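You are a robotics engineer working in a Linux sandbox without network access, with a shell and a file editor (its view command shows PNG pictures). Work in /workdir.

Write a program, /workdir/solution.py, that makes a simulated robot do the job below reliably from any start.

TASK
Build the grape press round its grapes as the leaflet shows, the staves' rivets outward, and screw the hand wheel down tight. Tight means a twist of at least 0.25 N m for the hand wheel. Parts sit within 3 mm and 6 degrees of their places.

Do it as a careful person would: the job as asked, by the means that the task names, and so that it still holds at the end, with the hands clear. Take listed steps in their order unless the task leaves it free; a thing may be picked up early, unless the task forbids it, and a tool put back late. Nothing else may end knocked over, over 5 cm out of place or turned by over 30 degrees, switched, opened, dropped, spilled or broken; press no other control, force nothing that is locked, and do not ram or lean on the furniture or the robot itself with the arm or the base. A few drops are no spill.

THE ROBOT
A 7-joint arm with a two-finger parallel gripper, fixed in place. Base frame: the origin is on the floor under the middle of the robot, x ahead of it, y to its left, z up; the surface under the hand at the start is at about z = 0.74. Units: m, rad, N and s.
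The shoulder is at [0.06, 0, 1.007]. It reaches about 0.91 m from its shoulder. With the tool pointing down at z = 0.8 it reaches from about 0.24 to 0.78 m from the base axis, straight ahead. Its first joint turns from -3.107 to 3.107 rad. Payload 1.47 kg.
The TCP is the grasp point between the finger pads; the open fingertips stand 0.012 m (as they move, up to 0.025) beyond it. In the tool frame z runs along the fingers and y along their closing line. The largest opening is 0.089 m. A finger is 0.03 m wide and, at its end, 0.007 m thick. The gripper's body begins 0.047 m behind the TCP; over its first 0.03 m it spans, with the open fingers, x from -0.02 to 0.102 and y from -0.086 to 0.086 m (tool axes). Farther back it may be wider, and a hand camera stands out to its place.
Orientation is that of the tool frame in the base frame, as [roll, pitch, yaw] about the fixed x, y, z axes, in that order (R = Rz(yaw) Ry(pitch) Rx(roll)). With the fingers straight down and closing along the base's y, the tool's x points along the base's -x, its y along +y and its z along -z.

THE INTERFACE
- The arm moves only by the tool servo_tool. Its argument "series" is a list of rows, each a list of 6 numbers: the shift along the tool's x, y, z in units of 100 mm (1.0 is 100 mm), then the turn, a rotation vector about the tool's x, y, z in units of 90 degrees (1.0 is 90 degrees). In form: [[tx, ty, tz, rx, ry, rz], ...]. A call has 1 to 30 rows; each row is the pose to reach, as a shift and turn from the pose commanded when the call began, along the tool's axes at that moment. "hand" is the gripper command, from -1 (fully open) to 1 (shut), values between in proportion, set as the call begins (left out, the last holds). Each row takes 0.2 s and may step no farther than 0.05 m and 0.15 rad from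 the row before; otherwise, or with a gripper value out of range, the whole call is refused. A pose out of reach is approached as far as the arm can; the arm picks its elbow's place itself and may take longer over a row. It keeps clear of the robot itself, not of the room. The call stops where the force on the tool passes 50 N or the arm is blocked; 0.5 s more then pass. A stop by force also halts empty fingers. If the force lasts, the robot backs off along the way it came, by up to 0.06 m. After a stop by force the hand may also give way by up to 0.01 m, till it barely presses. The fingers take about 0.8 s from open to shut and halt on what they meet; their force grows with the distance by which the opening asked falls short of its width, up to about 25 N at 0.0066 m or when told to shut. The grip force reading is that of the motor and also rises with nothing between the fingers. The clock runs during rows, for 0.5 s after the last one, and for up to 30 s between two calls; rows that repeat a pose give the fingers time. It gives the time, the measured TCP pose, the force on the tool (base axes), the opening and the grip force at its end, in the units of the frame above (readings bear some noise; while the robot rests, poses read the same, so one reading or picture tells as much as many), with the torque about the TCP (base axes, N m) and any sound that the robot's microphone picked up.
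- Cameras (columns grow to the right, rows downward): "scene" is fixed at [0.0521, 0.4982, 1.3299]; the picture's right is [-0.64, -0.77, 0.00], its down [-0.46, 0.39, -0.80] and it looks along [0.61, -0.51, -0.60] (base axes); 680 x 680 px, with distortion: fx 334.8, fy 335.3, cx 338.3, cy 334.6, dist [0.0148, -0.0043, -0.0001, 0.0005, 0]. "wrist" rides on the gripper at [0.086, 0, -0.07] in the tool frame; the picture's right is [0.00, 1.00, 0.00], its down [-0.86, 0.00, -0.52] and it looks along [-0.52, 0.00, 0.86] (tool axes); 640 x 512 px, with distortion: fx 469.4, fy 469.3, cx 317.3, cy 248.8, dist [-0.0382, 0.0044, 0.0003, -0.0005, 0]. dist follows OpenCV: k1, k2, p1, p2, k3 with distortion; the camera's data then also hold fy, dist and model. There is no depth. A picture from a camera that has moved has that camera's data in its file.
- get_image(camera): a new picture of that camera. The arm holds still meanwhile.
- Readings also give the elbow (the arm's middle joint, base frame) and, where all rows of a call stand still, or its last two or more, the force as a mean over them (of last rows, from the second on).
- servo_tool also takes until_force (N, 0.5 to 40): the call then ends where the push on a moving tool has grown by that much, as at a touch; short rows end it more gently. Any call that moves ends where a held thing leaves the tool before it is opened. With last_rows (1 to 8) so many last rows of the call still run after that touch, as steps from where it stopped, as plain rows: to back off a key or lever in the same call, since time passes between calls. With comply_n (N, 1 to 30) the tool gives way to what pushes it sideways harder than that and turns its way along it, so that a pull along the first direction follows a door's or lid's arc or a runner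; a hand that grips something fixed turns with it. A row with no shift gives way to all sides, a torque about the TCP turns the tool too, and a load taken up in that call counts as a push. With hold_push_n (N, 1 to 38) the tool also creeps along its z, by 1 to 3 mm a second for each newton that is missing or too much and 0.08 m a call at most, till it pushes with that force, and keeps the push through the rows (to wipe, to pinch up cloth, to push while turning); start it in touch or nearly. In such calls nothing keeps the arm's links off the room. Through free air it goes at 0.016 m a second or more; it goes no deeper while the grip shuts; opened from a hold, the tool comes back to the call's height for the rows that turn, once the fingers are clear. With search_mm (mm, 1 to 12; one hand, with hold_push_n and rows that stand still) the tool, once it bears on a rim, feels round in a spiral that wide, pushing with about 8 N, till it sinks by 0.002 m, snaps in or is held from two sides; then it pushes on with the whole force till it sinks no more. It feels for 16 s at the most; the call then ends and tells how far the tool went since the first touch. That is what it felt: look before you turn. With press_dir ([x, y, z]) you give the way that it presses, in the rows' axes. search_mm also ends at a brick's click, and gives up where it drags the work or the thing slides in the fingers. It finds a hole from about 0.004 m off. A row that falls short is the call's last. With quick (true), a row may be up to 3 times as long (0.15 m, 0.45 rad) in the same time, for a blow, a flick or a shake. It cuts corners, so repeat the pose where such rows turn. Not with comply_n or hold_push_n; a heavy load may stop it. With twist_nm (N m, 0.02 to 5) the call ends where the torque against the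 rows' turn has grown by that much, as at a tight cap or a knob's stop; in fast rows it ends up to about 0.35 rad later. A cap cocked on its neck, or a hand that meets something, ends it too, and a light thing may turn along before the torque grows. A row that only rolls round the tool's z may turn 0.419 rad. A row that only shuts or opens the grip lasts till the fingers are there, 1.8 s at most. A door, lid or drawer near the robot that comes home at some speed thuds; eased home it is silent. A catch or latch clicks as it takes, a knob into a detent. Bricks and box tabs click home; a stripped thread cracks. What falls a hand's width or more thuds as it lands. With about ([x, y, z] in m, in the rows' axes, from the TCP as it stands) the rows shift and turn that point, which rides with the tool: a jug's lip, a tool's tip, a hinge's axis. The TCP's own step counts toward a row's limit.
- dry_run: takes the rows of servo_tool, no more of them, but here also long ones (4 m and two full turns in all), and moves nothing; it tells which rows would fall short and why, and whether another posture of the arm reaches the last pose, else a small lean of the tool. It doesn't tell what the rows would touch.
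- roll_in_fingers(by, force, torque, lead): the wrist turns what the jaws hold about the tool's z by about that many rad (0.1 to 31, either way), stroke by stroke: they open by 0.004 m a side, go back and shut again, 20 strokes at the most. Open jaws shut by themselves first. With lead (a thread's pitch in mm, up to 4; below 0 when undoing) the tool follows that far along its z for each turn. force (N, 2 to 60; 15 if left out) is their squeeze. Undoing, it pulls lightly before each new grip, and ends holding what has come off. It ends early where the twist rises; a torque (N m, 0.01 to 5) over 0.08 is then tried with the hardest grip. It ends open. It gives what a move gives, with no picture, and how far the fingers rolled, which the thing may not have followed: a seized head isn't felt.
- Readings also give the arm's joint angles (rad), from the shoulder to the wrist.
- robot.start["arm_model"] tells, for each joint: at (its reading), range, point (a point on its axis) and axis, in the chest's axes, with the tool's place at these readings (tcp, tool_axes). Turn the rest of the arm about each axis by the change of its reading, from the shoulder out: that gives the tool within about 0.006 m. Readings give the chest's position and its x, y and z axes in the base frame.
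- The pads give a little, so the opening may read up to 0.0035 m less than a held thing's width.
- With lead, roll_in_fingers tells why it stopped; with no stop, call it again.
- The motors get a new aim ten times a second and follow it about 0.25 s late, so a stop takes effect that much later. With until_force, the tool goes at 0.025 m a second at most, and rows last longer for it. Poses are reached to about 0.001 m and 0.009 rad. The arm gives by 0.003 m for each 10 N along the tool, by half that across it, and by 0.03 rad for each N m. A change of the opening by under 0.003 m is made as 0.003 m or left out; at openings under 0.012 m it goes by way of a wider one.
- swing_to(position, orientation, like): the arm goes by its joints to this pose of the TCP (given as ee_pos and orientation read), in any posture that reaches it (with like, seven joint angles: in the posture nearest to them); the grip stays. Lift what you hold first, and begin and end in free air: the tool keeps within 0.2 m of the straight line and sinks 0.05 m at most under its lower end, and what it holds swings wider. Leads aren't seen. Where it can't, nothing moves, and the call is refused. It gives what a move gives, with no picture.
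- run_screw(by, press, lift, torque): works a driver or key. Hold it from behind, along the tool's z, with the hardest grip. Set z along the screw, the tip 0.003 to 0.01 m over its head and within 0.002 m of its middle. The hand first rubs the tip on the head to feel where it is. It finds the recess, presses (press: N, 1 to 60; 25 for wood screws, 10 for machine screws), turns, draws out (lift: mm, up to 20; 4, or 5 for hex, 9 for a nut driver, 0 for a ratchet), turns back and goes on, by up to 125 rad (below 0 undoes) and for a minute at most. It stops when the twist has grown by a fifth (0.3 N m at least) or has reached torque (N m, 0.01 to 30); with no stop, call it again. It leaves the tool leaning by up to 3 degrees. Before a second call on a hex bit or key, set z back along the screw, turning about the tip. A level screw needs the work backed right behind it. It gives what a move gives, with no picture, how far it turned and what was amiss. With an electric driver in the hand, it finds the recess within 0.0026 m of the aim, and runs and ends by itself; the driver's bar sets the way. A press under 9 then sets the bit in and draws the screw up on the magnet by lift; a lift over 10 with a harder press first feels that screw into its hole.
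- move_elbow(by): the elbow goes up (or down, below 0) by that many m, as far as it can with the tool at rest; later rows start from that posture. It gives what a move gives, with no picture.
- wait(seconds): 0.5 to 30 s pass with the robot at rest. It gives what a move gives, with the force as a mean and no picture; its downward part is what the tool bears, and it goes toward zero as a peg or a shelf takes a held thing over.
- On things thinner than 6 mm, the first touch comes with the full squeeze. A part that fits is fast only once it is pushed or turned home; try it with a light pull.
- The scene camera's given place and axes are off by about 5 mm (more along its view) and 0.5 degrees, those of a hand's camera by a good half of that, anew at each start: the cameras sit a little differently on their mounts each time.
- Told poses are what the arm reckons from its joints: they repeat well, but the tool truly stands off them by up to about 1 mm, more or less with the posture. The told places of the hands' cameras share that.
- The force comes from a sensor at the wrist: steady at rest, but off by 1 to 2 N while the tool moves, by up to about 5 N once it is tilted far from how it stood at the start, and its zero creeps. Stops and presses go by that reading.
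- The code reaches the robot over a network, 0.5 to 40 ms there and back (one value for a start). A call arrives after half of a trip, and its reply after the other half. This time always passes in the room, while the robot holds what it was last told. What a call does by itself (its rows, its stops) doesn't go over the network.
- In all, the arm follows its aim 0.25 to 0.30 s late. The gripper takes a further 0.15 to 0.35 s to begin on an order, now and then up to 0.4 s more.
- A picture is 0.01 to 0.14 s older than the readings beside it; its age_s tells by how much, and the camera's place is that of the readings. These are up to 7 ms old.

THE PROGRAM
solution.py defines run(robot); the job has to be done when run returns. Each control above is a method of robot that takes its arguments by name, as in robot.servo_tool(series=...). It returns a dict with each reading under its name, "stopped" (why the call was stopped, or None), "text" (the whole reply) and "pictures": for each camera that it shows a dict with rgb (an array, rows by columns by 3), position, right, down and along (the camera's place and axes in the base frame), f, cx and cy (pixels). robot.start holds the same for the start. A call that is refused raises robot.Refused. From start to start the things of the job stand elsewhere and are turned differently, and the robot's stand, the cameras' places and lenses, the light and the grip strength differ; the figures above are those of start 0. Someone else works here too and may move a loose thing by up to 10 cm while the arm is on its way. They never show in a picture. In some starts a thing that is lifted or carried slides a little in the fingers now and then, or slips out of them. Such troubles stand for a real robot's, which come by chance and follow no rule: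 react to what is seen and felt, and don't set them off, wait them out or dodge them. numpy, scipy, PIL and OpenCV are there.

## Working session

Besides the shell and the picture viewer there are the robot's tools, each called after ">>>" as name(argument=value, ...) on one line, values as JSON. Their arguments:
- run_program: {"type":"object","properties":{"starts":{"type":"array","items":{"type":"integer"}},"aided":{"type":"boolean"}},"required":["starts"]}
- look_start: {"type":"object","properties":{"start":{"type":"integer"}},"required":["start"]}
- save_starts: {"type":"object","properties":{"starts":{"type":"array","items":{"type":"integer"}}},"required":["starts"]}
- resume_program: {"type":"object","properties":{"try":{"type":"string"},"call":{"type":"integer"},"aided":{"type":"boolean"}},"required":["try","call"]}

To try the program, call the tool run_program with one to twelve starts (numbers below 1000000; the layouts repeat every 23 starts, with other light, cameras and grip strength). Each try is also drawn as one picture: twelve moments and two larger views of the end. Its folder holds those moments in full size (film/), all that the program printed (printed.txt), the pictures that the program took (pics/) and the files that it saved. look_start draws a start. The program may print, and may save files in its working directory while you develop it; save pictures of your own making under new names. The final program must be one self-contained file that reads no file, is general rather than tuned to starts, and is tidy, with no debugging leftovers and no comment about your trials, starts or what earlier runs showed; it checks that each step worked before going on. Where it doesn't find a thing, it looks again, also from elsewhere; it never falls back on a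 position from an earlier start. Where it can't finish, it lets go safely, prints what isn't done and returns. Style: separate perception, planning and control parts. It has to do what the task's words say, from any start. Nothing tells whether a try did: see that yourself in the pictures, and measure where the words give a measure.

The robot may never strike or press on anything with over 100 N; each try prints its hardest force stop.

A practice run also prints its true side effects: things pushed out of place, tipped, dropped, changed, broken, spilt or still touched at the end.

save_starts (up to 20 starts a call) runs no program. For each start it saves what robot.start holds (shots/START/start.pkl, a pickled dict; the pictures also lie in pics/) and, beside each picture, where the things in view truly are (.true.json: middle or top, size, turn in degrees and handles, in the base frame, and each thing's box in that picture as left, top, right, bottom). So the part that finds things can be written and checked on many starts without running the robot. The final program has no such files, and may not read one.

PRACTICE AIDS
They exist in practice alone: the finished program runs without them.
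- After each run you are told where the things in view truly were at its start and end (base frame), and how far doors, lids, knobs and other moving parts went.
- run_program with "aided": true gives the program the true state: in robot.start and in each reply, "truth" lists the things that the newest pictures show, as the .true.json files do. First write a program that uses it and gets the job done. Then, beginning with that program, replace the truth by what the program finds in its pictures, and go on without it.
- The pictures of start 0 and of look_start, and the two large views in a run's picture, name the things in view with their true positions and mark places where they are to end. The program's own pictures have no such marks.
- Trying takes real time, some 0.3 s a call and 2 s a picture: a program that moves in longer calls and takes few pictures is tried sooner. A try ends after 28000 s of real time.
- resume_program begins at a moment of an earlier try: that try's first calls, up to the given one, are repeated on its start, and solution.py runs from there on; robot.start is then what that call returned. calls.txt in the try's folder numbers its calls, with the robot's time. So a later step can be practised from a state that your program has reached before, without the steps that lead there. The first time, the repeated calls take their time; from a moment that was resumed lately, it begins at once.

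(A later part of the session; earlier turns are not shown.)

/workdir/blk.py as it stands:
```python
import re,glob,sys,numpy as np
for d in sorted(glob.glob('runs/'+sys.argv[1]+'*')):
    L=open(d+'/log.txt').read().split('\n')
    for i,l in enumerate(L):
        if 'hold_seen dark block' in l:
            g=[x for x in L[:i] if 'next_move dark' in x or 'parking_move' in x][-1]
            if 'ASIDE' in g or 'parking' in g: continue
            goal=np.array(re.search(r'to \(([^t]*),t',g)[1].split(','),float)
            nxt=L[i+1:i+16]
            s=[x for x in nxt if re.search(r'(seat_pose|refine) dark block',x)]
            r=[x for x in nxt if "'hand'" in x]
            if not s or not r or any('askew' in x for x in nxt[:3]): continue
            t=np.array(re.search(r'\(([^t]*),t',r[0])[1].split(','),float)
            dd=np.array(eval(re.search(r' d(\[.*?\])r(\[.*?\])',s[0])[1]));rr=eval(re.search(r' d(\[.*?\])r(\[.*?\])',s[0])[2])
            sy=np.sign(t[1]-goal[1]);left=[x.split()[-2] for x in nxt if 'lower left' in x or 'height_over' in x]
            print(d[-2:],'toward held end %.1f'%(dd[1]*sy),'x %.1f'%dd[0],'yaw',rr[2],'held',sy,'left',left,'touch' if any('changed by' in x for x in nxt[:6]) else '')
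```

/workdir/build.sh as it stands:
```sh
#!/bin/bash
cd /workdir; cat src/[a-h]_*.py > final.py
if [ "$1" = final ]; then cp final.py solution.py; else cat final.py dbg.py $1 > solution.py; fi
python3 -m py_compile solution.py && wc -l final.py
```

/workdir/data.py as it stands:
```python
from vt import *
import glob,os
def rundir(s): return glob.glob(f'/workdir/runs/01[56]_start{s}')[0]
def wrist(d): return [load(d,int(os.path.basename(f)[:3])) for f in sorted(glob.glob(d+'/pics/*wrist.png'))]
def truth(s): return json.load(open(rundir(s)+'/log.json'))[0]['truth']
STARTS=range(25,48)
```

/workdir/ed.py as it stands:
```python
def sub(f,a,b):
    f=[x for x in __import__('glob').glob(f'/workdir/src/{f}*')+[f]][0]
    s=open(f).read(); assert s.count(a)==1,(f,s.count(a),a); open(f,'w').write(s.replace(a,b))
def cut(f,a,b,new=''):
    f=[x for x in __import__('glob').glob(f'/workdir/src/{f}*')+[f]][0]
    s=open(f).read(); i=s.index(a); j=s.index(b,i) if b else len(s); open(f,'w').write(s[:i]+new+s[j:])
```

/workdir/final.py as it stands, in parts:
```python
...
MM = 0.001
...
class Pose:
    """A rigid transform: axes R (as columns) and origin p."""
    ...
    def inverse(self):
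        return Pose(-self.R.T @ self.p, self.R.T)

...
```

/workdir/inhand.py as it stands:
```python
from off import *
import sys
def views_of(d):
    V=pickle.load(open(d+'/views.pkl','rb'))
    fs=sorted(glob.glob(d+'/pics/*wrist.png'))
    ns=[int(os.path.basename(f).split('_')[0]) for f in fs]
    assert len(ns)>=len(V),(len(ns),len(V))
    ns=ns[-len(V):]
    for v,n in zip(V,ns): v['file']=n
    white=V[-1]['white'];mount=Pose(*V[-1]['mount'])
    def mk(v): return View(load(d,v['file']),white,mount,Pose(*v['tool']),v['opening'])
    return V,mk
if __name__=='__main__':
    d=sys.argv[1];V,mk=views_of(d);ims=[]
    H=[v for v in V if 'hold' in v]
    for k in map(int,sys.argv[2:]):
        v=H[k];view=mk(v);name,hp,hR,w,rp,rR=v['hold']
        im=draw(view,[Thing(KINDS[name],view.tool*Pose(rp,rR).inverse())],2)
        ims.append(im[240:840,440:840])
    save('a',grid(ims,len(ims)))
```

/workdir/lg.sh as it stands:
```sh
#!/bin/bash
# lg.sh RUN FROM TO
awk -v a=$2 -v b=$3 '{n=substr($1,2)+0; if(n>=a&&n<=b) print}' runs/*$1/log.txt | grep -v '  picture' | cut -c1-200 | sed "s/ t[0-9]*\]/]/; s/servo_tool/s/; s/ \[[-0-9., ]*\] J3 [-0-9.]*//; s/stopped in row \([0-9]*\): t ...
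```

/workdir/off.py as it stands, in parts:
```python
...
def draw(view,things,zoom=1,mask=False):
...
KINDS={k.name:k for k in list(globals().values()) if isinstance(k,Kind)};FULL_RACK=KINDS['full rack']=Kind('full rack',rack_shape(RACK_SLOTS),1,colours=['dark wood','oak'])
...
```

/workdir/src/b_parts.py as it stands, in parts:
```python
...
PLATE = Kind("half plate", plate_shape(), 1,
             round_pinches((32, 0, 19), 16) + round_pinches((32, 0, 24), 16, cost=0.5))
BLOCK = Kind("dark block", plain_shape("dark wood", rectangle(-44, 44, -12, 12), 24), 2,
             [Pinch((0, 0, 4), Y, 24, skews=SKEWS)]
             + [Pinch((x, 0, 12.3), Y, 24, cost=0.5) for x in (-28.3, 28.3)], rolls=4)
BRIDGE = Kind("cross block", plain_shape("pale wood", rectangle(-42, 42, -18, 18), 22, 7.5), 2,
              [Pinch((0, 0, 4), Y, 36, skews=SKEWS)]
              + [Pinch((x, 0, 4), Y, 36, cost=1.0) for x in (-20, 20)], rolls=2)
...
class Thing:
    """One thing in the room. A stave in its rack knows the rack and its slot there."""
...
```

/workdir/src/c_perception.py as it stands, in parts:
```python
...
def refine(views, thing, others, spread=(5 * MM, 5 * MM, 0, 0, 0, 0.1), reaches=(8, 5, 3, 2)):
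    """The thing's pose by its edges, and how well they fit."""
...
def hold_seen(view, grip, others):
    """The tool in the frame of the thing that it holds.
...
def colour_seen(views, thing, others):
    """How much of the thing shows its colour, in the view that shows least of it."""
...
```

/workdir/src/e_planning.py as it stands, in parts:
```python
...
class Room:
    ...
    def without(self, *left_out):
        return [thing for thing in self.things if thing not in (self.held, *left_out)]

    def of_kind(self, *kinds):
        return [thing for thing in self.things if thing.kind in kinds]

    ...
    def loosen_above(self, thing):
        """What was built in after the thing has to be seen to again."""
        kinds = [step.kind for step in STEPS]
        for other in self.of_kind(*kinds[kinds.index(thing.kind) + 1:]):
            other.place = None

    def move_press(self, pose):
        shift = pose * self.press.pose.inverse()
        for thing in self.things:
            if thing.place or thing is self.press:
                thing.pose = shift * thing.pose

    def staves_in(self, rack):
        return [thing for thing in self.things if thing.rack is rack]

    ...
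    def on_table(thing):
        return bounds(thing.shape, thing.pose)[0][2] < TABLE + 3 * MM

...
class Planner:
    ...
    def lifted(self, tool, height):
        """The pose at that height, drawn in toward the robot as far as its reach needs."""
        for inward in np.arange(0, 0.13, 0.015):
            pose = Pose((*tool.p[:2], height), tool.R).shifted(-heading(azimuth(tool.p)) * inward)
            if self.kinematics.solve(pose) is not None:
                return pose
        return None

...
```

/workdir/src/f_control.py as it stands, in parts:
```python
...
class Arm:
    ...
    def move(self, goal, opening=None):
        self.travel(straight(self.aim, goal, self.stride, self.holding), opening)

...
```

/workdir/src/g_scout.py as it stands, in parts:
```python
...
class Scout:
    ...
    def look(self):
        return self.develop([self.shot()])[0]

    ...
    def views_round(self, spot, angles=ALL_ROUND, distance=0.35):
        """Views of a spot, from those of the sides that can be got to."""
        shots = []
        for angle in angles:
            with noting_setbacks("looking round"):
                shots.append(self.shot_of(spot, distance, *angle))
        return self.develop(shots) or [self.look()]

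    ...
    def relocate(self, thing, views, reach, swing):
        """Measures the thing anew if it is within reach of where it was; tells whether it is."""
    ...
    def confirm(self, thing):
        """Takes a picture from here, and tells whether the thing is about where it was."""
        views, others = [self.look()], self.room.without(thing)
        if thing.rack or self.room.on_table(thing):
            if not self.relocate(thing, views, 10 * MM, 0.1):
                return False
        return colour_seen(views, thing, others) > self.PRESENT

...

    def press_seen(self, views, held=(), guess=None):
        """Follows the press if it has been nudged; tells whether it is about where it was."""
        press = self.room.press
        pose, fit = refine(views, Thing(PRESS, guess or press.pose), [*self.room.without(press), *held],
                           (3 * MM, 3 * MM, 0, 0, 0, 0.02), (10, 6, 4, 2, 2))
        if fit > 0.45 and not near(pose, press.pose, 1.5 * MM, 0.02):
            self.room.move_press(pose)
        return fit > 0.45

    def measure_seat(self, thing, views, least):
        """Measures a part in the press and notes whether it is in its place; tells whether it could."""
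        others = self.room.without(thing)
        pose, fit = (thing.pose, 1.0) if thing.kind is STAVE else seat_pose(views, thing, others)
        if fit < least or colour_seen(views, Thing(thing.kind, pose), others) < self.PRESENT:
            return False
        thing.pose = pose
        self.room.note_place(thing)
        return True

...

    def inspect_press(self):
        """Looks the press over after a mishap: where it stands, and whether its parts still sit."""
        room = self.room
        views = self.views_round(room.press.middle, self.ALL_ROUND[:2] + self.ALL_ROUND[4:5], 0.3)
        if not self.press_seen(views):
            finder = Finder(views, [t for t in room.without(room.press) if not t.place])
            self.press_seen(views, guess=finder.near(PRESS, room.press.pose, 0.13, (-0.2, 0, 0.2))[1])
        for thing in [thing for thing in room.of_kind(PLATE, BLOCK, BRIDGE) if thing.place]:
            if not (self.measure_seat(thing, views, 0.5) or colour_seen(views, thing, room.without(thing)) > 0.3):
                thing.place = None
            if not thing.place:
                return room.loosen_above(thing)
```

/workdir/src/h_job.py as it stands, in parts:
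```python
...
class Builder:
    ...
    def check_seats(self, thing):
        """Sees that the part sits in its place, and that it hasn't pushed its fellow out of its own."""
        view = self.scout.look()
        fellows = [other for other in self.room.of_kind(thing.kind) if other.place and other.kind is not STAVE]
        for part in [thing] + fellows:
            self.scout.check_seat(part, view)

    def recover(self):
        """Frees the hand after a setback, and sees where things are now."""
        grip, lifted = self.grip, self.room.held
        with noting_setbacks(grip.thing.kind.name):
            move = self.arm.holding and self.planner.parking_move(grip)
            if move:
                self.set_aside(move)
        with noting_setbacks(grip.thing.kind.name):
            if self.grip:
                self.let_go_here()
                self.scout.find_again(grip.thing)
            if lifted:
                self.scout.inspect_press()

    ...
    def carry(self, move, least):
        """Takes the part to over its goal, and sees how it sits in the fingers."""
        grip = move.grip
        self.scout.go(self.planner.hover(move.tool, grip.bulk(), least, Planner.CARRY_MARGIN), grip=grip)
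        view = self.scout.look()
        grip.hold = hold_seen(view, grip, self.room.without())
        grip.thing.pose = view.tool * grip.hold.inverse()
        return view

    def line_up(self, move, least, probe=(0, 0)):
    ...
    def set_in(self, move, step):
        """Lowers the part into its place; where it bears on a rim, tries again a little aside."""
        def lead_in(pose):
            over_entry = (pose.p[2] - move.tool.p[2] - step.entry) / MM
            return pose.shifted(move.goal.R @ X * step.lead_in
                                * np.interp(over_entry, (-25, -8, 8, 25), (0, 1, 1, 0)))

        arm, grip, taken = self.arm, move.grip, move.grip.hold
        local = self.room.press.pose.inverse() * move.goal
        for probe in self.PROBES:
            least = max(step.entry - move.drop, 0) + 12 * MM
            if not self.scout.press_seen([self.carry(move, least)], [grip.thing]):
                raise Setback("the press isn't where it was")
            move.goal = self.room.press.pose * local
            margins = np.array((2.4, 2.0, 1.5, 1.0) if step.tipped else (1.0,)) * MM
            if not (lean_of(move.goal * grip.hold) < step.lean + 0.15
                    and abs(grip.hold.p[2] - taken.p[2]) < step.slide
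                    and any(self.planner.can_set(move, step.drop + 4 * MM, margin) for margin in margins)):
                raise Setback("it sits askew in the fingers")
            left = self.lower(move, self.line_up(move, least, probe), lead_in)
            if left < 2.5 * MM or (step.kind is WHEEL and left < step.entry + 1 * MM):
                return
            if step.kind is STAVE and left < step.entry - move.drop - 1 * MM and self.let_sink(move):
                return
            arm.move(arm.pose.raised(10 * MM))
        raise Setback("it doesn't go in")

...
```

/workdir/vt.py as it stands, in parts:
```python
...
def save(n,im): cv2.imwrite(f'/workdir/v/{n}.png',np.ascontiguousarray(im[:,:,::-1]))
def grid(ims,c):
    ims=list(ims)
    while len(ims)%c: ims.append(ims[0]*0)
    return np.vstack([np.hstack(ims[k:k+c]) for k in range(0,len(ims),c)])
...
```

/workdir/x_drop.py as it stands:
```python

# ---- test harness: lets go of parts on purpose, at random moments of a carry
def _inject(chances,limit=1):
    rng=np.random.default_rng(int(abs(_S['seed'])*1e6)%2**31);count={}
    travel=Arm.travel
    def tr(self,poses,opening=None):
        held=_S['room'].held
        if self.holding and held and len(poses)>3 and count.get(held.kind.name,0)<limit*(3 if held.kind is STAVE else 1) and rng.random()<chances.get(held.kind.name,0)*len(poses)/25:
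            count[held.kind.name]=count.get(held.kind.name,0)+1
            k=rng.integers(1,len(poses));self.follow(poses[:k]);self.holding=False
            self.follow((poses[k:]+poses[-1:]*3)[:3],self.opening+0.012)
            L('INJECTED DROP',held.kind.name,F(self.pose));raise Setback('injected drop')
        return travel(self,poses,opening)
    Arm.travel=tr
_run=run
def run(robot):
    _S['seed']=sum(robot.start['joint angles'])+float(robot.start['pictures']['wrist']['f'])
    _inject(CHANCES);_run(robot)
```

```bash
cd /workdir && ./lg.sh 021_start70 250 254;  ./lg.sh 021_start70 270 276; cat > t10.py <<'EOF'
from inhand import *
d='runs/'+sys.argv[1];V,mk=views_of(d);ims=[]
for n in map(int,sys.argv[2:]):
    v=min(V,key=lambda v:abs(v['n']-n));view=mk(v);ims.append(draw(view,[Thing(KINDS[a],Pose(b,c)) for a,b,c,_ in v['things']]))
save('a',grid(ims,min(3,len(ims))))
EOF
python3 t10.py 021_start70 252; grep -n "def save" -A3 vt.py data.py
```

```text
[250] s 9 {h0.01} (614.6,-86.6,429.9,-45.9,t0.3) w43.6 F [-0.2,0.2,-0.1] 
[251] s 8 {} (673.7,-96.4,156.4,-45.8,t0.3) w43.6 F [-0.2,0.1,-0.1] 
[252] near stave 0.44 d[1.5,-1.5,0.0]r[0.0,0.0,0.0]
[253] s 5 {} (673.0,-96.9,301.8,-45.8,t0.2) w43.6 F [-0.2,0.1,-0.1] 
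[254] s 10 {h-1.0} (647.4,-91.9,301.7,-8.9,t28.8) w88.9 F [1.3,-0.7,-1.0] 
[270] rivets_seen 0.09
[270] rivets_seen -0.16
[270] best_pose stave (673.6,-96.2,0.0,-44.9,t0.0) up [-0.0,0.0,1.0] | truth oak stave d[0.6,-1.2,0.0] yaw -46.0 tilt 0
[270] colour_seen stave 0.73
[270] note_place stave NOT IN PLACE
[270] next_move stave from (673.6,-96.2,0.0,-44.9,t0.0) lean 0.38 roll 0.9 open 28 to (660.0,-35.5,36.0,-30.0,t0.0) drop 11 
[271] s 24 {h0.38} (663.0,-102.3,298.2,5.9,t14.8) w27.3 F [0.0,0.0,0.0] 
[272] s 7 {h0.38} (668.7,-97.7,298.7,45.0,t22.0) w27.3 F [0.0,-0.3,0.0] 
[273] s 4 {} (668.9,-97.2,189.3,45.1,t21.8) w27.3 F [0.0,-0.3,-0.1] 
[274] near stave 0.80 d[-1.5,-1.5,0.0]r[0.0,0.0,0.0]
[274] refine stave (672.7,-97.2,0.0,-45.8,t0.0) fit 0.46 d[0.6,0.4,0.0]r[-0.0,0.0,-0.9]
[274] next_move stave from (672.7,-97.2,0.0,-45.8,t0.0) lean 0.38 roll 0.9 open 28 to (660.0,-35.5,36.0,-30.0,t0.0) drop 11 
[275] s 2 {h0.38} (668.7,-99.0,146.7,44.2,t21.9) w27.3 F [0.0,-0.2,-0.1] 
[276] s 7 {uf5.0} (668.0,-98.5,120.4,43.9,t21.8) w27.3 F [0.1,-0.1,0.1] 
vt.py:25:def save(n,im): cv2.imwrite(f'/workdir/v/{n}.png',np.ascontiguousarray(im[:,:,::-1]))
vt.py-26-def grid(ims,c):
vt.py-27-    ims=list(ims)
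vt.py-28-    while len(ims)%c: ims.append(ims[0]*0)
```

View /workdir/v/a.png

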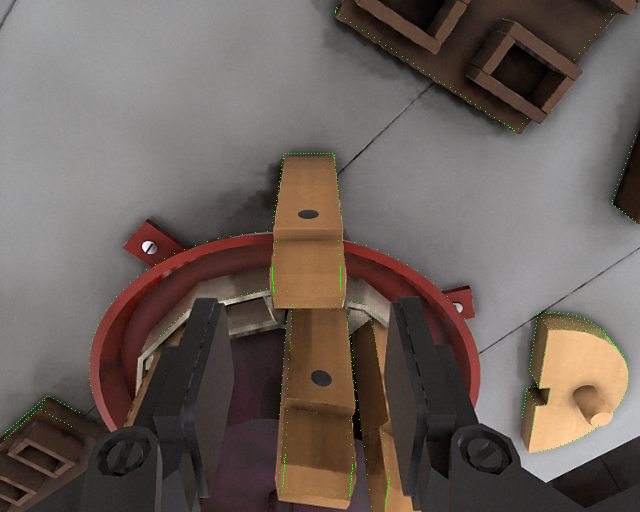

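```bash
cd /workdir && python3 - <<'EOF'
from ed import *
cut('g_','''        if thing.rack or self.room.on_table(thing):
            if not self.relocate''','        return colour_seen(views, thing, others) > self.PRESENT','''        on_table = thing.rack or self.room.on_table(thing)
        if not (on_table and self.relocate(thing, views, 10 * MM, 0.1)):
            pose, fit = refine(views, thing, others, (2 * MM, 2 * MM, 0, 0, 0, 0.03))
            if fit > 0.3 and not thing.rack:
                thing.pose = pose
            elif on_table:
                return False
''')
cut('g_','    def press_seen','    def measure_seat','')
cut('g_','    def inspect_press','','''    def inspect_press(self):
        """Sees after a mishap whether the parts that lie free in the press are still in place."""
        room = self.room
        parts = [thing for thing in room.of_kind(PLATE, BLOCK, BRIDGE) if thing.place]
        views = parts and self.views_round(room.press.middle, self.ALL_ROUND[:2] + self.ALL_ROUND[4:5], 0.3)
        for thing in parts:
            if not (self.measure_seat(thing, views, 0.5) or colour_seen(views, thing, room.without(thing)) > 0.3):
                thing.place = None
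            if not thing.place:
                return room.loosen_above(thing)
''')
cut('e_','    def move_press','    def staves_in','')
sub('h_','''        local = self.room.press.pose.inverse() * move.goal
''','')
cut('h_','            if not self.scout.press_seen','            margins =','            self.carry(move, least)\n')
sub('h_','''        grip.thing.pose = view.tool * grip.hold.inverse()
        return view
''','')
sub('h_','''        view = self.scout.look()
        grip.hold = hold_seen(view, grip, self.room.without())
''','''        grip.hold = hold_seen(self.scout.look(), grip, self.room.without())
''')
sub('h_','''            if lifted:
                self.scout.inspect_press()''','''            if lifted and np.linalg.norm((lifted.middle - self.room.press.middle)[:2]) < 0.2:
                self.scout.inspect_press()''')
EOF
./build.sh
```

```text
2284 final.py
```

>>> run_program(starts=[68,69,70,72,74,75,76,78], aided=true)

```text
start 68: the program ran to its end; ended at 908 s after 401 calls; force stops 0; side effects: none; picture: runs/022_start68/film.png
truly, at the start (base frame, m): oak stave middle [0.583, 0.24, 0.807], turned 100.0 degrees; oak stave middle [0.591, 0.19, 0.807], turned 100.0 degrees; oak stave middle [0.599, 0.141, 0.807], turned 100.0 degrees; oak stave middle [0.64, 0.249, 0.807], turned 100.0 degrees; oak stave middle [0.648, 0.2, 0.807], turned 100.0 degrees; oak stave middle [0.656, 0.151, 0.807], turned 100.0 degrees; oak stave middle [0.572, -0.145, 0.807], turned -82.0 degrees; oak stave middle [0.579, -0.194, 0.807], turned -82.0 degrees; oak stave middle [0.586, -0.244, 0.807], turned -82.0 degrees; oak stave middle [0.63, -0.137, 0.807], turned -82.0 degrees; oak stave middle [0.637, -0.187, 0.807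], turned -82.0 degrees; oak stave middle [0.643, -0.236, 0.807], turned -82.0 degrees; press hoop middle [0.416, 0.251, 0.748], turned -171.0 degrees; half plate middle [0.363, -0.109, 0.758], turned 11.0 degrees; dark block middle [0.569, -0.49, 0.752], turned -39.0 degrees; half plate middle [0.508, -0.322, 0.758], turned -83.0 degrees
truly, at the end (base frame, m): oak stave middle [0.585, 0.06, 0.831], turned 60.0 degrees; oak stave middle [0.515, 0.061, 0.831], turned 120.0 degrees; oak stave middle [0.55, 0.069, 0.831], turned 91.0 degrees; oak stave middle [0.619, 0.0, 0.831], turned 0.0 degrees; oak stave middle [0.61, 0.034, 0.831], turned 30.0 degrees; oak stave middle [0.49, 0.035, 0.831], turned 150.0 degrees; oak stave middle [0.55, -0.069, 0.831], turned -90.0 degrees; oak stave middle [0.516, -0.06, 0.831], turned -119.0 degrees; oak stave middle [0.585, -0.06, 0.831], turned -60.0 degrees; oak stave middle [0.49, -0.035, 0.831], turned -150.0 degrees; oak stave middle [0.61, -0.035, 0.831], turned -31.0 degrees; oak stave middle [0.48, 0.0, 0.831], turned -180.0 degrees; press hoop middle [0.55, 0.001, 0.864], turned 89.0 degrees; half plate middle [0.551, 0.03, 0.864], turned 89.0 degrees; dark block middle [0.526, -0.001, 0.874], turned -90.0 degrees; half plate middle [0.551, -0.031, 0.864], turned -90.0 degrees
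[401] The press is built and tight.

start 69: the program ran to its end; ended at 930 s after 409 calls; force stops 0; side effects: none; picture: runs/022_start69/film.png
truly, at the start (base frame, m): oak stave middle [0.591, 0.344, 0.807], turned 85.0 degrees; oak stave middle [0.586, 0.294, 0.807], turned 85.0 degrees; oak stave middle [0.581, 0.244, 0.807], turned 85.0 degrees; oak stave middle [0.648, 0.339, 0.807], turned 85.0 degrees; oak stave middle [0.644, 0.289, 0.807], turned 85.0 degrees; oak stave middle [0.639, 0.239, 0.807], turned 85.0 degrees; oak stave middle [0.589, -0.093, 0.807], turned -107.0 degrees; oak stave middle [0.575, -0.141, 0.807], turned -107.0 degrees; oak stave middle [0.561, -0.189, 0.807], turned -107.0 degrees; oak stave middle [0.645, -0.11, 0.807], turned -107.0 degrees; oak stave middle [0.631, -0.158, 0.807], turned -107.0 degrees; oak stave middle [0.616, -0.206, 0.807], turned -107.0 degrees; press hoop middle [0.414, 0.199, 0.748], turned 106.0 degrees; half plate middle [0.374, -0.05, 0.758], turned 41.0 degrees; dark block middle [0.564, -0.414, 0.752], turned 132.0 degrees; half plate middle [0.449, -0.195, 0.758], turned -177.0 degrees
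truly, at the end (base frame, m): oak stave middle [0.49, 0.085, 0.831], turned 150.0 degrees; oak stave middle [0.515, 0.11, 0.831], turned 120.0 degrees; oak stave middle [0.55, 0.12, 0.831], turned 90.0 degrees; oak stave middle [0.48, 0.051, 0.831], turned -180.0 degrees; oak stave middle [0.61, 0.085, 0.831], turned 31.0 degrees; oak stave middle [0.585, 0.11, 0.831], turned 60.0 degrees; oak stave middle [0.585, -0.01, 0.831], turned -60.0 degrees; oak stave middle [0.55, -0.019, 0.831], turned -90.0 degrees; oak stave middle [0.515, -0.01, 0.831], turned -121.0 degrees; oak stave middle [0.619, 0.05, 0.831], turned 0.0 degrees; oak stave middle [0.61, 0.016, 0.831], turned -30.0 degrees; oak stave middle [0.49, 0.015, 0.831], turned -150.0 degrees; press hoop middle [0.55, 0.051, 0.864], turned 89.0 degrees; half plate middle [0.551, 0.081, 0.864], turned 88.0 degrees; dark block middle [0.575, 0.052, 0.874], turned -90.0 degrees; half plate middle [0.55, 0.021, 0.864], turned -90.0 degrees
[331] washer: the part left the fingers
[409] The press is built and tight.

start 70: the program ran to its end; ended at 1120 s after 462 calls; force stops 0; side effects: none; picture: runs/022_start70/film.png
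truly, at the start (base frame, m): oak stave middle [0.616, 0.283, 0.807], turned 87.0 degrees; oak stave middle [0.613, 0.234, 0.807], turned 87.0 degrees; oak stave middle [0.61, 0.184, 0.807], turned 87.0 degrees; oak stave middle [0.674, 0.28, 0.807], turned 87.0 degrees; oak stave middle [0.671, 0.23, 0.807], turned 87.0 degrees; oak stave middle [0.668, 0.18, 0.807], turned 87.0 degrees; oak stave middle [0.642, -0.196, 0.807], turned -76.0 degrees; oak stave middle [0.654, -0.245, 0.807], turned -76.0 degrees; oak stave middle [0.667, -0.293, 0.807], turned -76.0 degrees; oak stave middle [0.698, -0.182, 0.807], turned -76.0 degrees; oak stave middle [0.711, -0.23, 0.807], turned -76.0 degrees; oak stave middle [0.723, -0.279, 0.807], turned -76.0 degrees; press hoop middle [0.459, 0.271, 0.748], turned -80.0 degrees; half plate middle [0.437, -0.11, 0.758], turned -129.0 degrees; dark block middle [0.56, -0.235, 0.752], turned 134.0 degrees; half plate middle [0.422, -0.274, 0.758], turned -60.0 degrees
truly, at the end (base frame, m): oak stave middle [0.635, 0.06, 0.831], turned 60.0 degrees; oak stave middle [0.565, 0.061, 0.831], turned 120.0 degrees; oak stave middle [0.6, 0.07, 0.831], turned 90.0 degrees; oak stave middle [0.669, 0.0, 0.831], turned 0.0 degrees; oak stave middle [0.66, 0.035, 0.831], turned 30.0 degrees; oak stave middle [0.54, 0.035, 0.831], turned 150.0 degrees; oak stave middle [0.6, -0.069, 0.831], turned -90.0 degrees; oak stave middle [0.565, -0.06, 0.831], turned -120.0 degrees; oak stave middle [0.54, -0.035, 0.831], turned -150.0 degrees; oak stave middle [0.635, -0.059, 0.831], turned -60.0 degrees; oak stave middle [0.66, -0.035, 0.831], turned -30.0 degrees; oak stave middle [0.53, 0.0, 0.831], turned -180.0 degrees; press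 hoop middle [0.6, 0.002, 0.864], turned -91.0 degrees; half plate middle [0.603, -0.031, 0.864], turned -90.0 degrees; dark block middle [0.627, -0.001, 0.874], turned 89.0 degrees; half plate middle [0.602, 0.031, 0.864], turned 90.0 degrees
[274] half plate: the part left the fingers
[462] The press is built and tight.

start 72: the program ran to its end; ended at 928 s after 390 calls; force stops 0; side effects: none; picture: runs/022_start72/film.png
truly, at the start (base frame, m): oak stave middle [0.583, 0.214, 0.807], turned 64.0 degrees; oak stave middle [0.561, 0.169, 0.807], turned 64.0 degrees; oak stave middle [0.539, 0.124, 0.807], turned 64.0 degrees; oak stave middle [0.635, 0.188, 0.807], turned 64.0 degrees; oak stave middle [0.613, 0.143, 0.807], turned 64.0 degrees; oak stave middle [0.591, 0.098, 0.807], turned 64.0 degrees; oak stave middle [0.53, -0.225, 0.807], turned -70.0 degrees; oak stave middle [0.547, -0.272, 0.807], turned -70.0 degrees; oak stave middle [0.564, -0.32, 0.807], turned -70.0 degrees; oak stave middle [0.585, -0.206, 0.807], turned -70.0 degrees; oak stave middle [0.602, -0.253, 0.807], turned -70.0 degrees; oak stave middle [0.619, -0.3, 0.807], turned -70.0 degrees; press hoop middle [0.328, 0.227, 0.748], turned -99.0 degrees; half plate middle [0.345, -0.133, 0.758], turned 130.0 degrees; dark block middle [0.301, -0.332, 0.752], turned -122.0 degrees; half plate middle [0.407, -0.325, 0.758], turned 175.0 degrees
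truly, at the end (base frame, m): oak stave middle [0.56, -0.015, 0.831], turned 30.0 degrees; oak stave middle [0.466, 0.01, 0.831], turned 120.0 degrees; oak stave middle [0.5, 0.019, 0.831], turned 90.0 degrees; oak stave middle [0.57, -0.05, 0.831], turned 0.0 degrees; oak stave middle [0.44, -0.015, 0.831], turned 150.0 degrees; oak stave middle [0.535, 0.01, 0.831], turned 60.0 degrees; oak stave middle [0.5, -0.119, 0.831], turned -90.0 degrees; oak stave middle [0.466, -0.11, 0.831], turned -120.0 degrees; oak stave middle [0.44, -0.084, 0.831], turned -150.0 degrees; oak stave middle [0.535, -0.11, 0.831], turned -60.0 degrees; oak stave middle [0.56, -0.084, 0.831], turned -30.0 degrees; oak stave middle [0.431, -0.05, 0.831], turned -180.0 degrees; press hoop middle [0.502, -0.049, 0.864], turned -92.0 degrees; half plate middle [0.5, -0.019, 0.864], turned 90.0 degrees; dark block middle [0.475, -0.052, 0.874], turned -90.0 degrees; half plate middle [0.5, -0.08, 0.864], turned -90.0 degrees
[390] The press is built and tight.

start 74: the program ran to its end; ended at 908 s after 377 calls; force stops 0; side effects: none; picture: runs/022_start74/film.png
truly, at the start (base frame, m): oak stave middle [0.692, 0.345, 0.807], turned 59.0 degrees; oak stave middle [0.666, 0.303, 0.807], turned 59.0 degrees; oak stave middle [0.64, 0.26, 0.807], turned 59.0 degrees; oak stave middle [0.741, 0.315, 0.807], turned 59.0 degrees; oak stave middle [0.715, 0.273, 0.807], turned 59.0 degrees; oak stave middle [0.69, 0.23, 0.807], turned 59.0 degrees; oak stave middle [0.642, -0.108, 0.807], turned -88.0 degrees; oak stave middle [0.643, -0.158, 0.807], turned -88.0 degrees; oak stave middle [0.645, -0.208, 0.807], turned -88.0 degrees; oak stave middle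 [0.7, -0.106, 0.807], turned -88.0 degrees; oak stave middle [0.701, -0.156, 0.807], turned -88.0 degrees; oak stave middle [0.703, -0.206, 0.807], turned -88.0 degrees; press hoop middle [0.486, 0.283, 0.748], turned -85.0 degrees; half plate middle [0.459, -0.059, 0.758], turned 157.0 degrees; dark block middle [0.536, -0.194, 0.752], turned -56.0 degrees; half plate middle [0.557, -0.368, 0.758], turned 15.0 degrees
truly, at the end (base frame, m): oak stave middle [0.66, 0.085, 0.831], turned 30.0 degrees; oak stave middle [0.635, 0.11, 0.831], turned 60.0 degrees; oak stave middle [0.6, 0.119, 0.831], turned 90.0 degrees; oak stave middle [0.531, 0.05, 0.831], turned 180.0 degrees; oak stave middle [0.54, 0.085, 0.831], turned 150.0 degrees; oak stave middle [0.565, 0.11, 0.831], turned 120.0 degrees; oak stave middle [0.6, -0.02, 0.831], turned -90.0 degrees; oak stave middle [0.566, -0.01, 0.831], turned -120.0 degrees; oak stave middle [0.635, -0.01, 0.831], turned -60.0 degrees; oak stave middle [0.66, 0.015, 0.831], turned -30.0 degrees; oak stave middle [0.54, 0.015, 0.831], turned -150.0 degrees; oak stave middle [0.669, 0.05, 0.831], turned 0.0 degrees; press hoop middle [0.601, 0.05, 0.864], turned -92.0 degrees; half plate middle [0.601, 0.081, 0.864], turned 90.0 degrees; dark block middle [0.576, 0.052, 0.874], turned 90.0 degrees; half plate middle [0.6, 0.02, 0.864], turned -90.0 degrees
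[377] The press is built and tight.

start 75: the program ran to its end; ended at 1050 s after 424 calls; force stops 0; side effects: none; picture: runs/022_start75/film.png
truly, at the start (base frame, m): oak stave middle [0.517, 0.454, 0.807], turned 94.0 degrees; oak stave middle [0.521, 0.405, 0.807], turned 94.0 degrees; oak stave middle [0.524, 0.355, 0.807], turned 94.0 degrees; oak stave middle [0.575, 0.459, 0.807], turned 94.0 degrees; oak stave middle [0.578, 0.409, 0.807], turned 94.0 degrees; oak stave middle [0.582, 0.359, 0.807], turned 94.0 degrees; oak stave middle [0.462, 0.003, 0.807], turned -102.0 degrees; oak stave middle [0.452, -0.046, 0.807], turned -102.0 degrees; oak stave middle [0.441, -0.095, 0.807], turned -102.0 degrees; oak stave middle [0.519, -0.01, 0.807], turned -102.0 degrees; oak stave middle [0.508, -0.058, 0.807], turned -102.0 degrees; oak stave middle [0.497, -0.107, 0.807], turned -102.0 degrees; press hoop middle [0.354, 0.383, 0.748], turned 16.0 degrees; half plate middle [0.316, -0.018, 0.758], turned -115.0 degrees; dark block middle [0.582, -0.022, 0.752], turned 84.0 degrees; half plate middle [0.392, -0.374, 0.758], turned 119.0 degrees
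truly, at the end (base frame, m): oak stave middle [0.485, 0.211, 0.831], turned 60.0 degrees; oak stave middle [0.45, 0.22, 0.831], turned 90.0 degrees; oak stave middle [0.415, 0.21, 0.831], turned 120.0 degrees; oak stave middle [0.51, 0.185, 0.831], turned 30.0 degrees; oak stave middle [0.38, 0.15, 0.831], turned -180.0 degrees; oak stave middle [0.39, 0.185, 0.831], turned 150.0 degrees; oak stave middle [0.415, 0.09, 0.831], turned -120.0 degrees; oak stave middle [0.485, 0.09, 0.831], turned -60.0 degrees; oak stave middle [0.45, 0.08, 0.831], turned -90.0 degrees; oak stave middle [0.39, 0.115, 0.831], turned -150.0 degrees; oak stave middle [0.519, 0.15, 0.831], turned 0.0 degrees; oak stave middle [0.51, 0.116, 0.831], turned -29.0 degrees; press hoop middle [0.451, 0.151, 0.864], turned -89.0 degrees; half plate middle [0.451, 0.18, 0.864], turned 90.0 degrees; dark block middle [0.425, 0.151, 0.874], turned 91.0 degrees; half plate middle [0.451, 0.119, 0.864], turned -90.0 degrees
[285] half plate: the part left the fingers
[340] dark block: its top isn't where it was seen
[424] The press is built and tight.

start 76: the program ran to its end; ended at 866 s after 355 calls; force stops 0; side effects: none; picture: runs/022_start76/film.png
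truly, at the start (base frame, m): oak stave middle [0.602, 0.229, 0.807], turned 90.0 degrees; oak stave middle [0.602, 0.179, 0.807], turned 90.0 degrees; oak stave middle [0.602, 0.129, 0.807], turned 90.0 degrees; oak stave middle [0.66, 0.229, 0.807], turned 90.0 degrees; oak stave middle [0.66, 0.179, 0.807], turned 90.0 degrees; oak stave middle [0.66, 0.129, 0.807], turned 90.0 degrees; oak stave middle [0.634, -0.207, 0.807], turned -103.0 degrees; oak stave middle [0.622, -0.256, 0.807], turned -103.0 degrees; oak stave middle [0.611, -0.304, 0.807], turned -103.0 degrees; oak stave middle [0.69, -0.22, 0.807], turned -103.0 degrees; oak stave middle [0.679, -0.269, 0.807], turned -103.0 degrees; oak stave middle [0.668, -0.318, 0.807], turned -103.0 degrees; press hoop middle [0.439, 0.24, 0.748], turned -163.0 degrees; half plate middle [0.44, -0.148, 0.758], turned -93.0 degrees; dark block middle [0.526, -0.295, 0.752], turned 65.0 degrees; half plate middle [0.398, -0.269, 0.758], turned 112.0 degrees
truly, at the end (base frame, m): oak stave middle [0.585, 0.061, 0.831], turned 60.0 degrees; oak stave middle [0.515, 0.061, 0.831], turned 120.0 degrees; oak stave middle [0.55, 0.069, 0.831], turned 90.0 degrees; oak stave middle [0.619, 0.0, 0.831], turned 0.0 degrees; oak stave middle [0.61, 0.035, 0.831], turned 30.0 degrees; oak stave middle [0.49, 0.035, 0.831], turned 150.0 degrees; oak stave middle [0.55, -0.069, 0.831], turned -90.0 degrees; oak stave middle [0.515, -0.06, 0.831], turned -120.0 degrees; oak stave middle [0.585, -0.059, 0.831], turned -60.0 degrees; oak stave middle [0.49, -0.035, 0.831], turned -150.0 degrees; oak stave middle [0.61, -0.034, 0.831], turned -30.0 degrees; oak stave middle [0.48, 0.0, 0.831], turned 180.0 degrees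; press hoop middle [0.549, 0.001, 0.864], turned 90.0 degrees; half plate middle [0.551, -0.03, 0.864], turned -90.0 degrees; dark block middle [0.575, -0.001, 0.874], turned 90.0 degrees; half plate middle [0.55, 0.031, 0.864], turned 90.0 degrees
[355] The press is built and tight.

start 78: the program ran to its end; ended at 1977 s after 500 calls; force stops 0; side effects: none; picture: runs/022_start78/film.png
truly, at the start (base frame, m): oak stave middle [0.613, 0.218, 0.807], turned 102.0 degrees; oak stave middle [0.623, 0.169, 0.807], turned 102.0 degrees; oak stave middle [0.634, 0.121, 0.807], turned 102.0 degrees; oak stave middle [0.67, 0.23, 0.807], turned 102.0 degrees; oak stave middle [0.68, 0.181, 0.807], turned 102.0 degrees; oak stave middle [0.69, 0.133, 0.807], turned 102.0 degrees; oak stave middle [0.669, -0.111, 0.807], turned -96.0 degrees; oak stave middle [0.664, -0.161, 0.807], turned -96.0 degrees; oak stave middle [0.659, -0.211, 0.807], turned -96.0 degrees; oak stave middle [0.726, -0.117, 0.807], turned -96.0 degrees; oak stave middle [0.721, -0.167, 0.807], turned -96.0 degrees; oak stave middle [0.716, -0.217, 0.807], turned -96.0 degrees; press hoop middle [0.486, 0.262, 0.748], turned 92.0 degrees; half plate middle [0.403, -0.188, 0.758], turned 170.0 degrees; dark block middle [0.503, -0.256, 0.752], turned -62.0 degrees; half plate middle [0.498, -0.381, 0.758], turned -110.0 degrees
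truly, at the end (base frame, m): oak stave middle [0.635, 0.06, 0.831], turned 60.0 degrees; oak stave middle [0.565, 0.06, 0.831], turned 120.0 degrees; oak stave middle [0.6, 0.069, 0.831], turned 90.0 degrees; oak stave middle [0.531, 0.0, 0.831], turned -180.0 degrees; oak stave middle [0.66, 0.035, 0.831], turned 30.0 degrees; oak stave middle [0.541, 0.034, 0.831], turned 150.0 degrees; oak stave middle [0.6, -0.069, 0.831], turned -90.0 degrees; oak stave middle [0.566, -0.06, 0.831], turned -120.0 degrees; oak stave middle [0.635, -0.059, 0.831], turned -60.0 degrees; oak stave middle [0.54, -0.035, 0.831], turned -150.0 degrees; oak stave middle [0.66, -0.034, 0.831], turned -30.0 degrees; oak stave middle [0.67, 0.001, 0.831], turned 0.0 degrees; press hoop middle [0.6, 0.001, 0.864], turned 90.0 degrees; half plate middle [0.601, -0.03, 0.864], turned -90.0 degrees; dark block middle [0.626, 0.001, 0.874], turned 90.0 degrees; half plate middle [0.601, 0.031, 0.864], turned 90.0 degrees
[277] dark block: the fingers closed to 0 mm
[309] dark block: the pose wasn't reached
[324] dark block: the pose wasn't reached
[354] dark block: the pose wasn't reached
[500] Not done: dark block, cross block, washer, hand wheel.
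```

```bash
cd /workdir && ls && wc -l src/*.py && ls runs 2>/dev/null | tail -20
```

```text
__pycache__
blk.py
build.sh
collect.py
data.py
dbg.py
ed.py
exp2head.py
exp3head.py
explib.py
fallen.py
final.py
ih2.py
inhand.py
lg.sh
lifts.py
m0.npy
meas.py
mont.py
mont2.py
off.py
pics
q.py
runs
shots
show.py
solution.py
src
start0
start0model.py
t10.py
t2.py
t3.py
t4.py
t5.py
t5s.py
t6.py
t7.py
t7s.py
t8.py
t9.py
t_plan.py
t_survey.py
v
v1.py
v2.py
v3.py
vt.py
x_drop.py
x_wheel.py
   227 src/a_geometry.py
   305 src/b_parts.py
   552 src/c_perception.py
   119 src/d_kinematics.py
   414 src/e_planning.py
   115 src/f_control.py
   267 src/g_scout.py
   285 src/h_job.py
  2284 total
020_start62
020_start63
020_start64
020_start65
020_start66
020_start67
021_start68
021_start69
021_start70
021_start71
021_start72
021_start73
022_start68
022_start69
022_start70
022_start72
022_start74
022_start75
022_start76
022_start78
```

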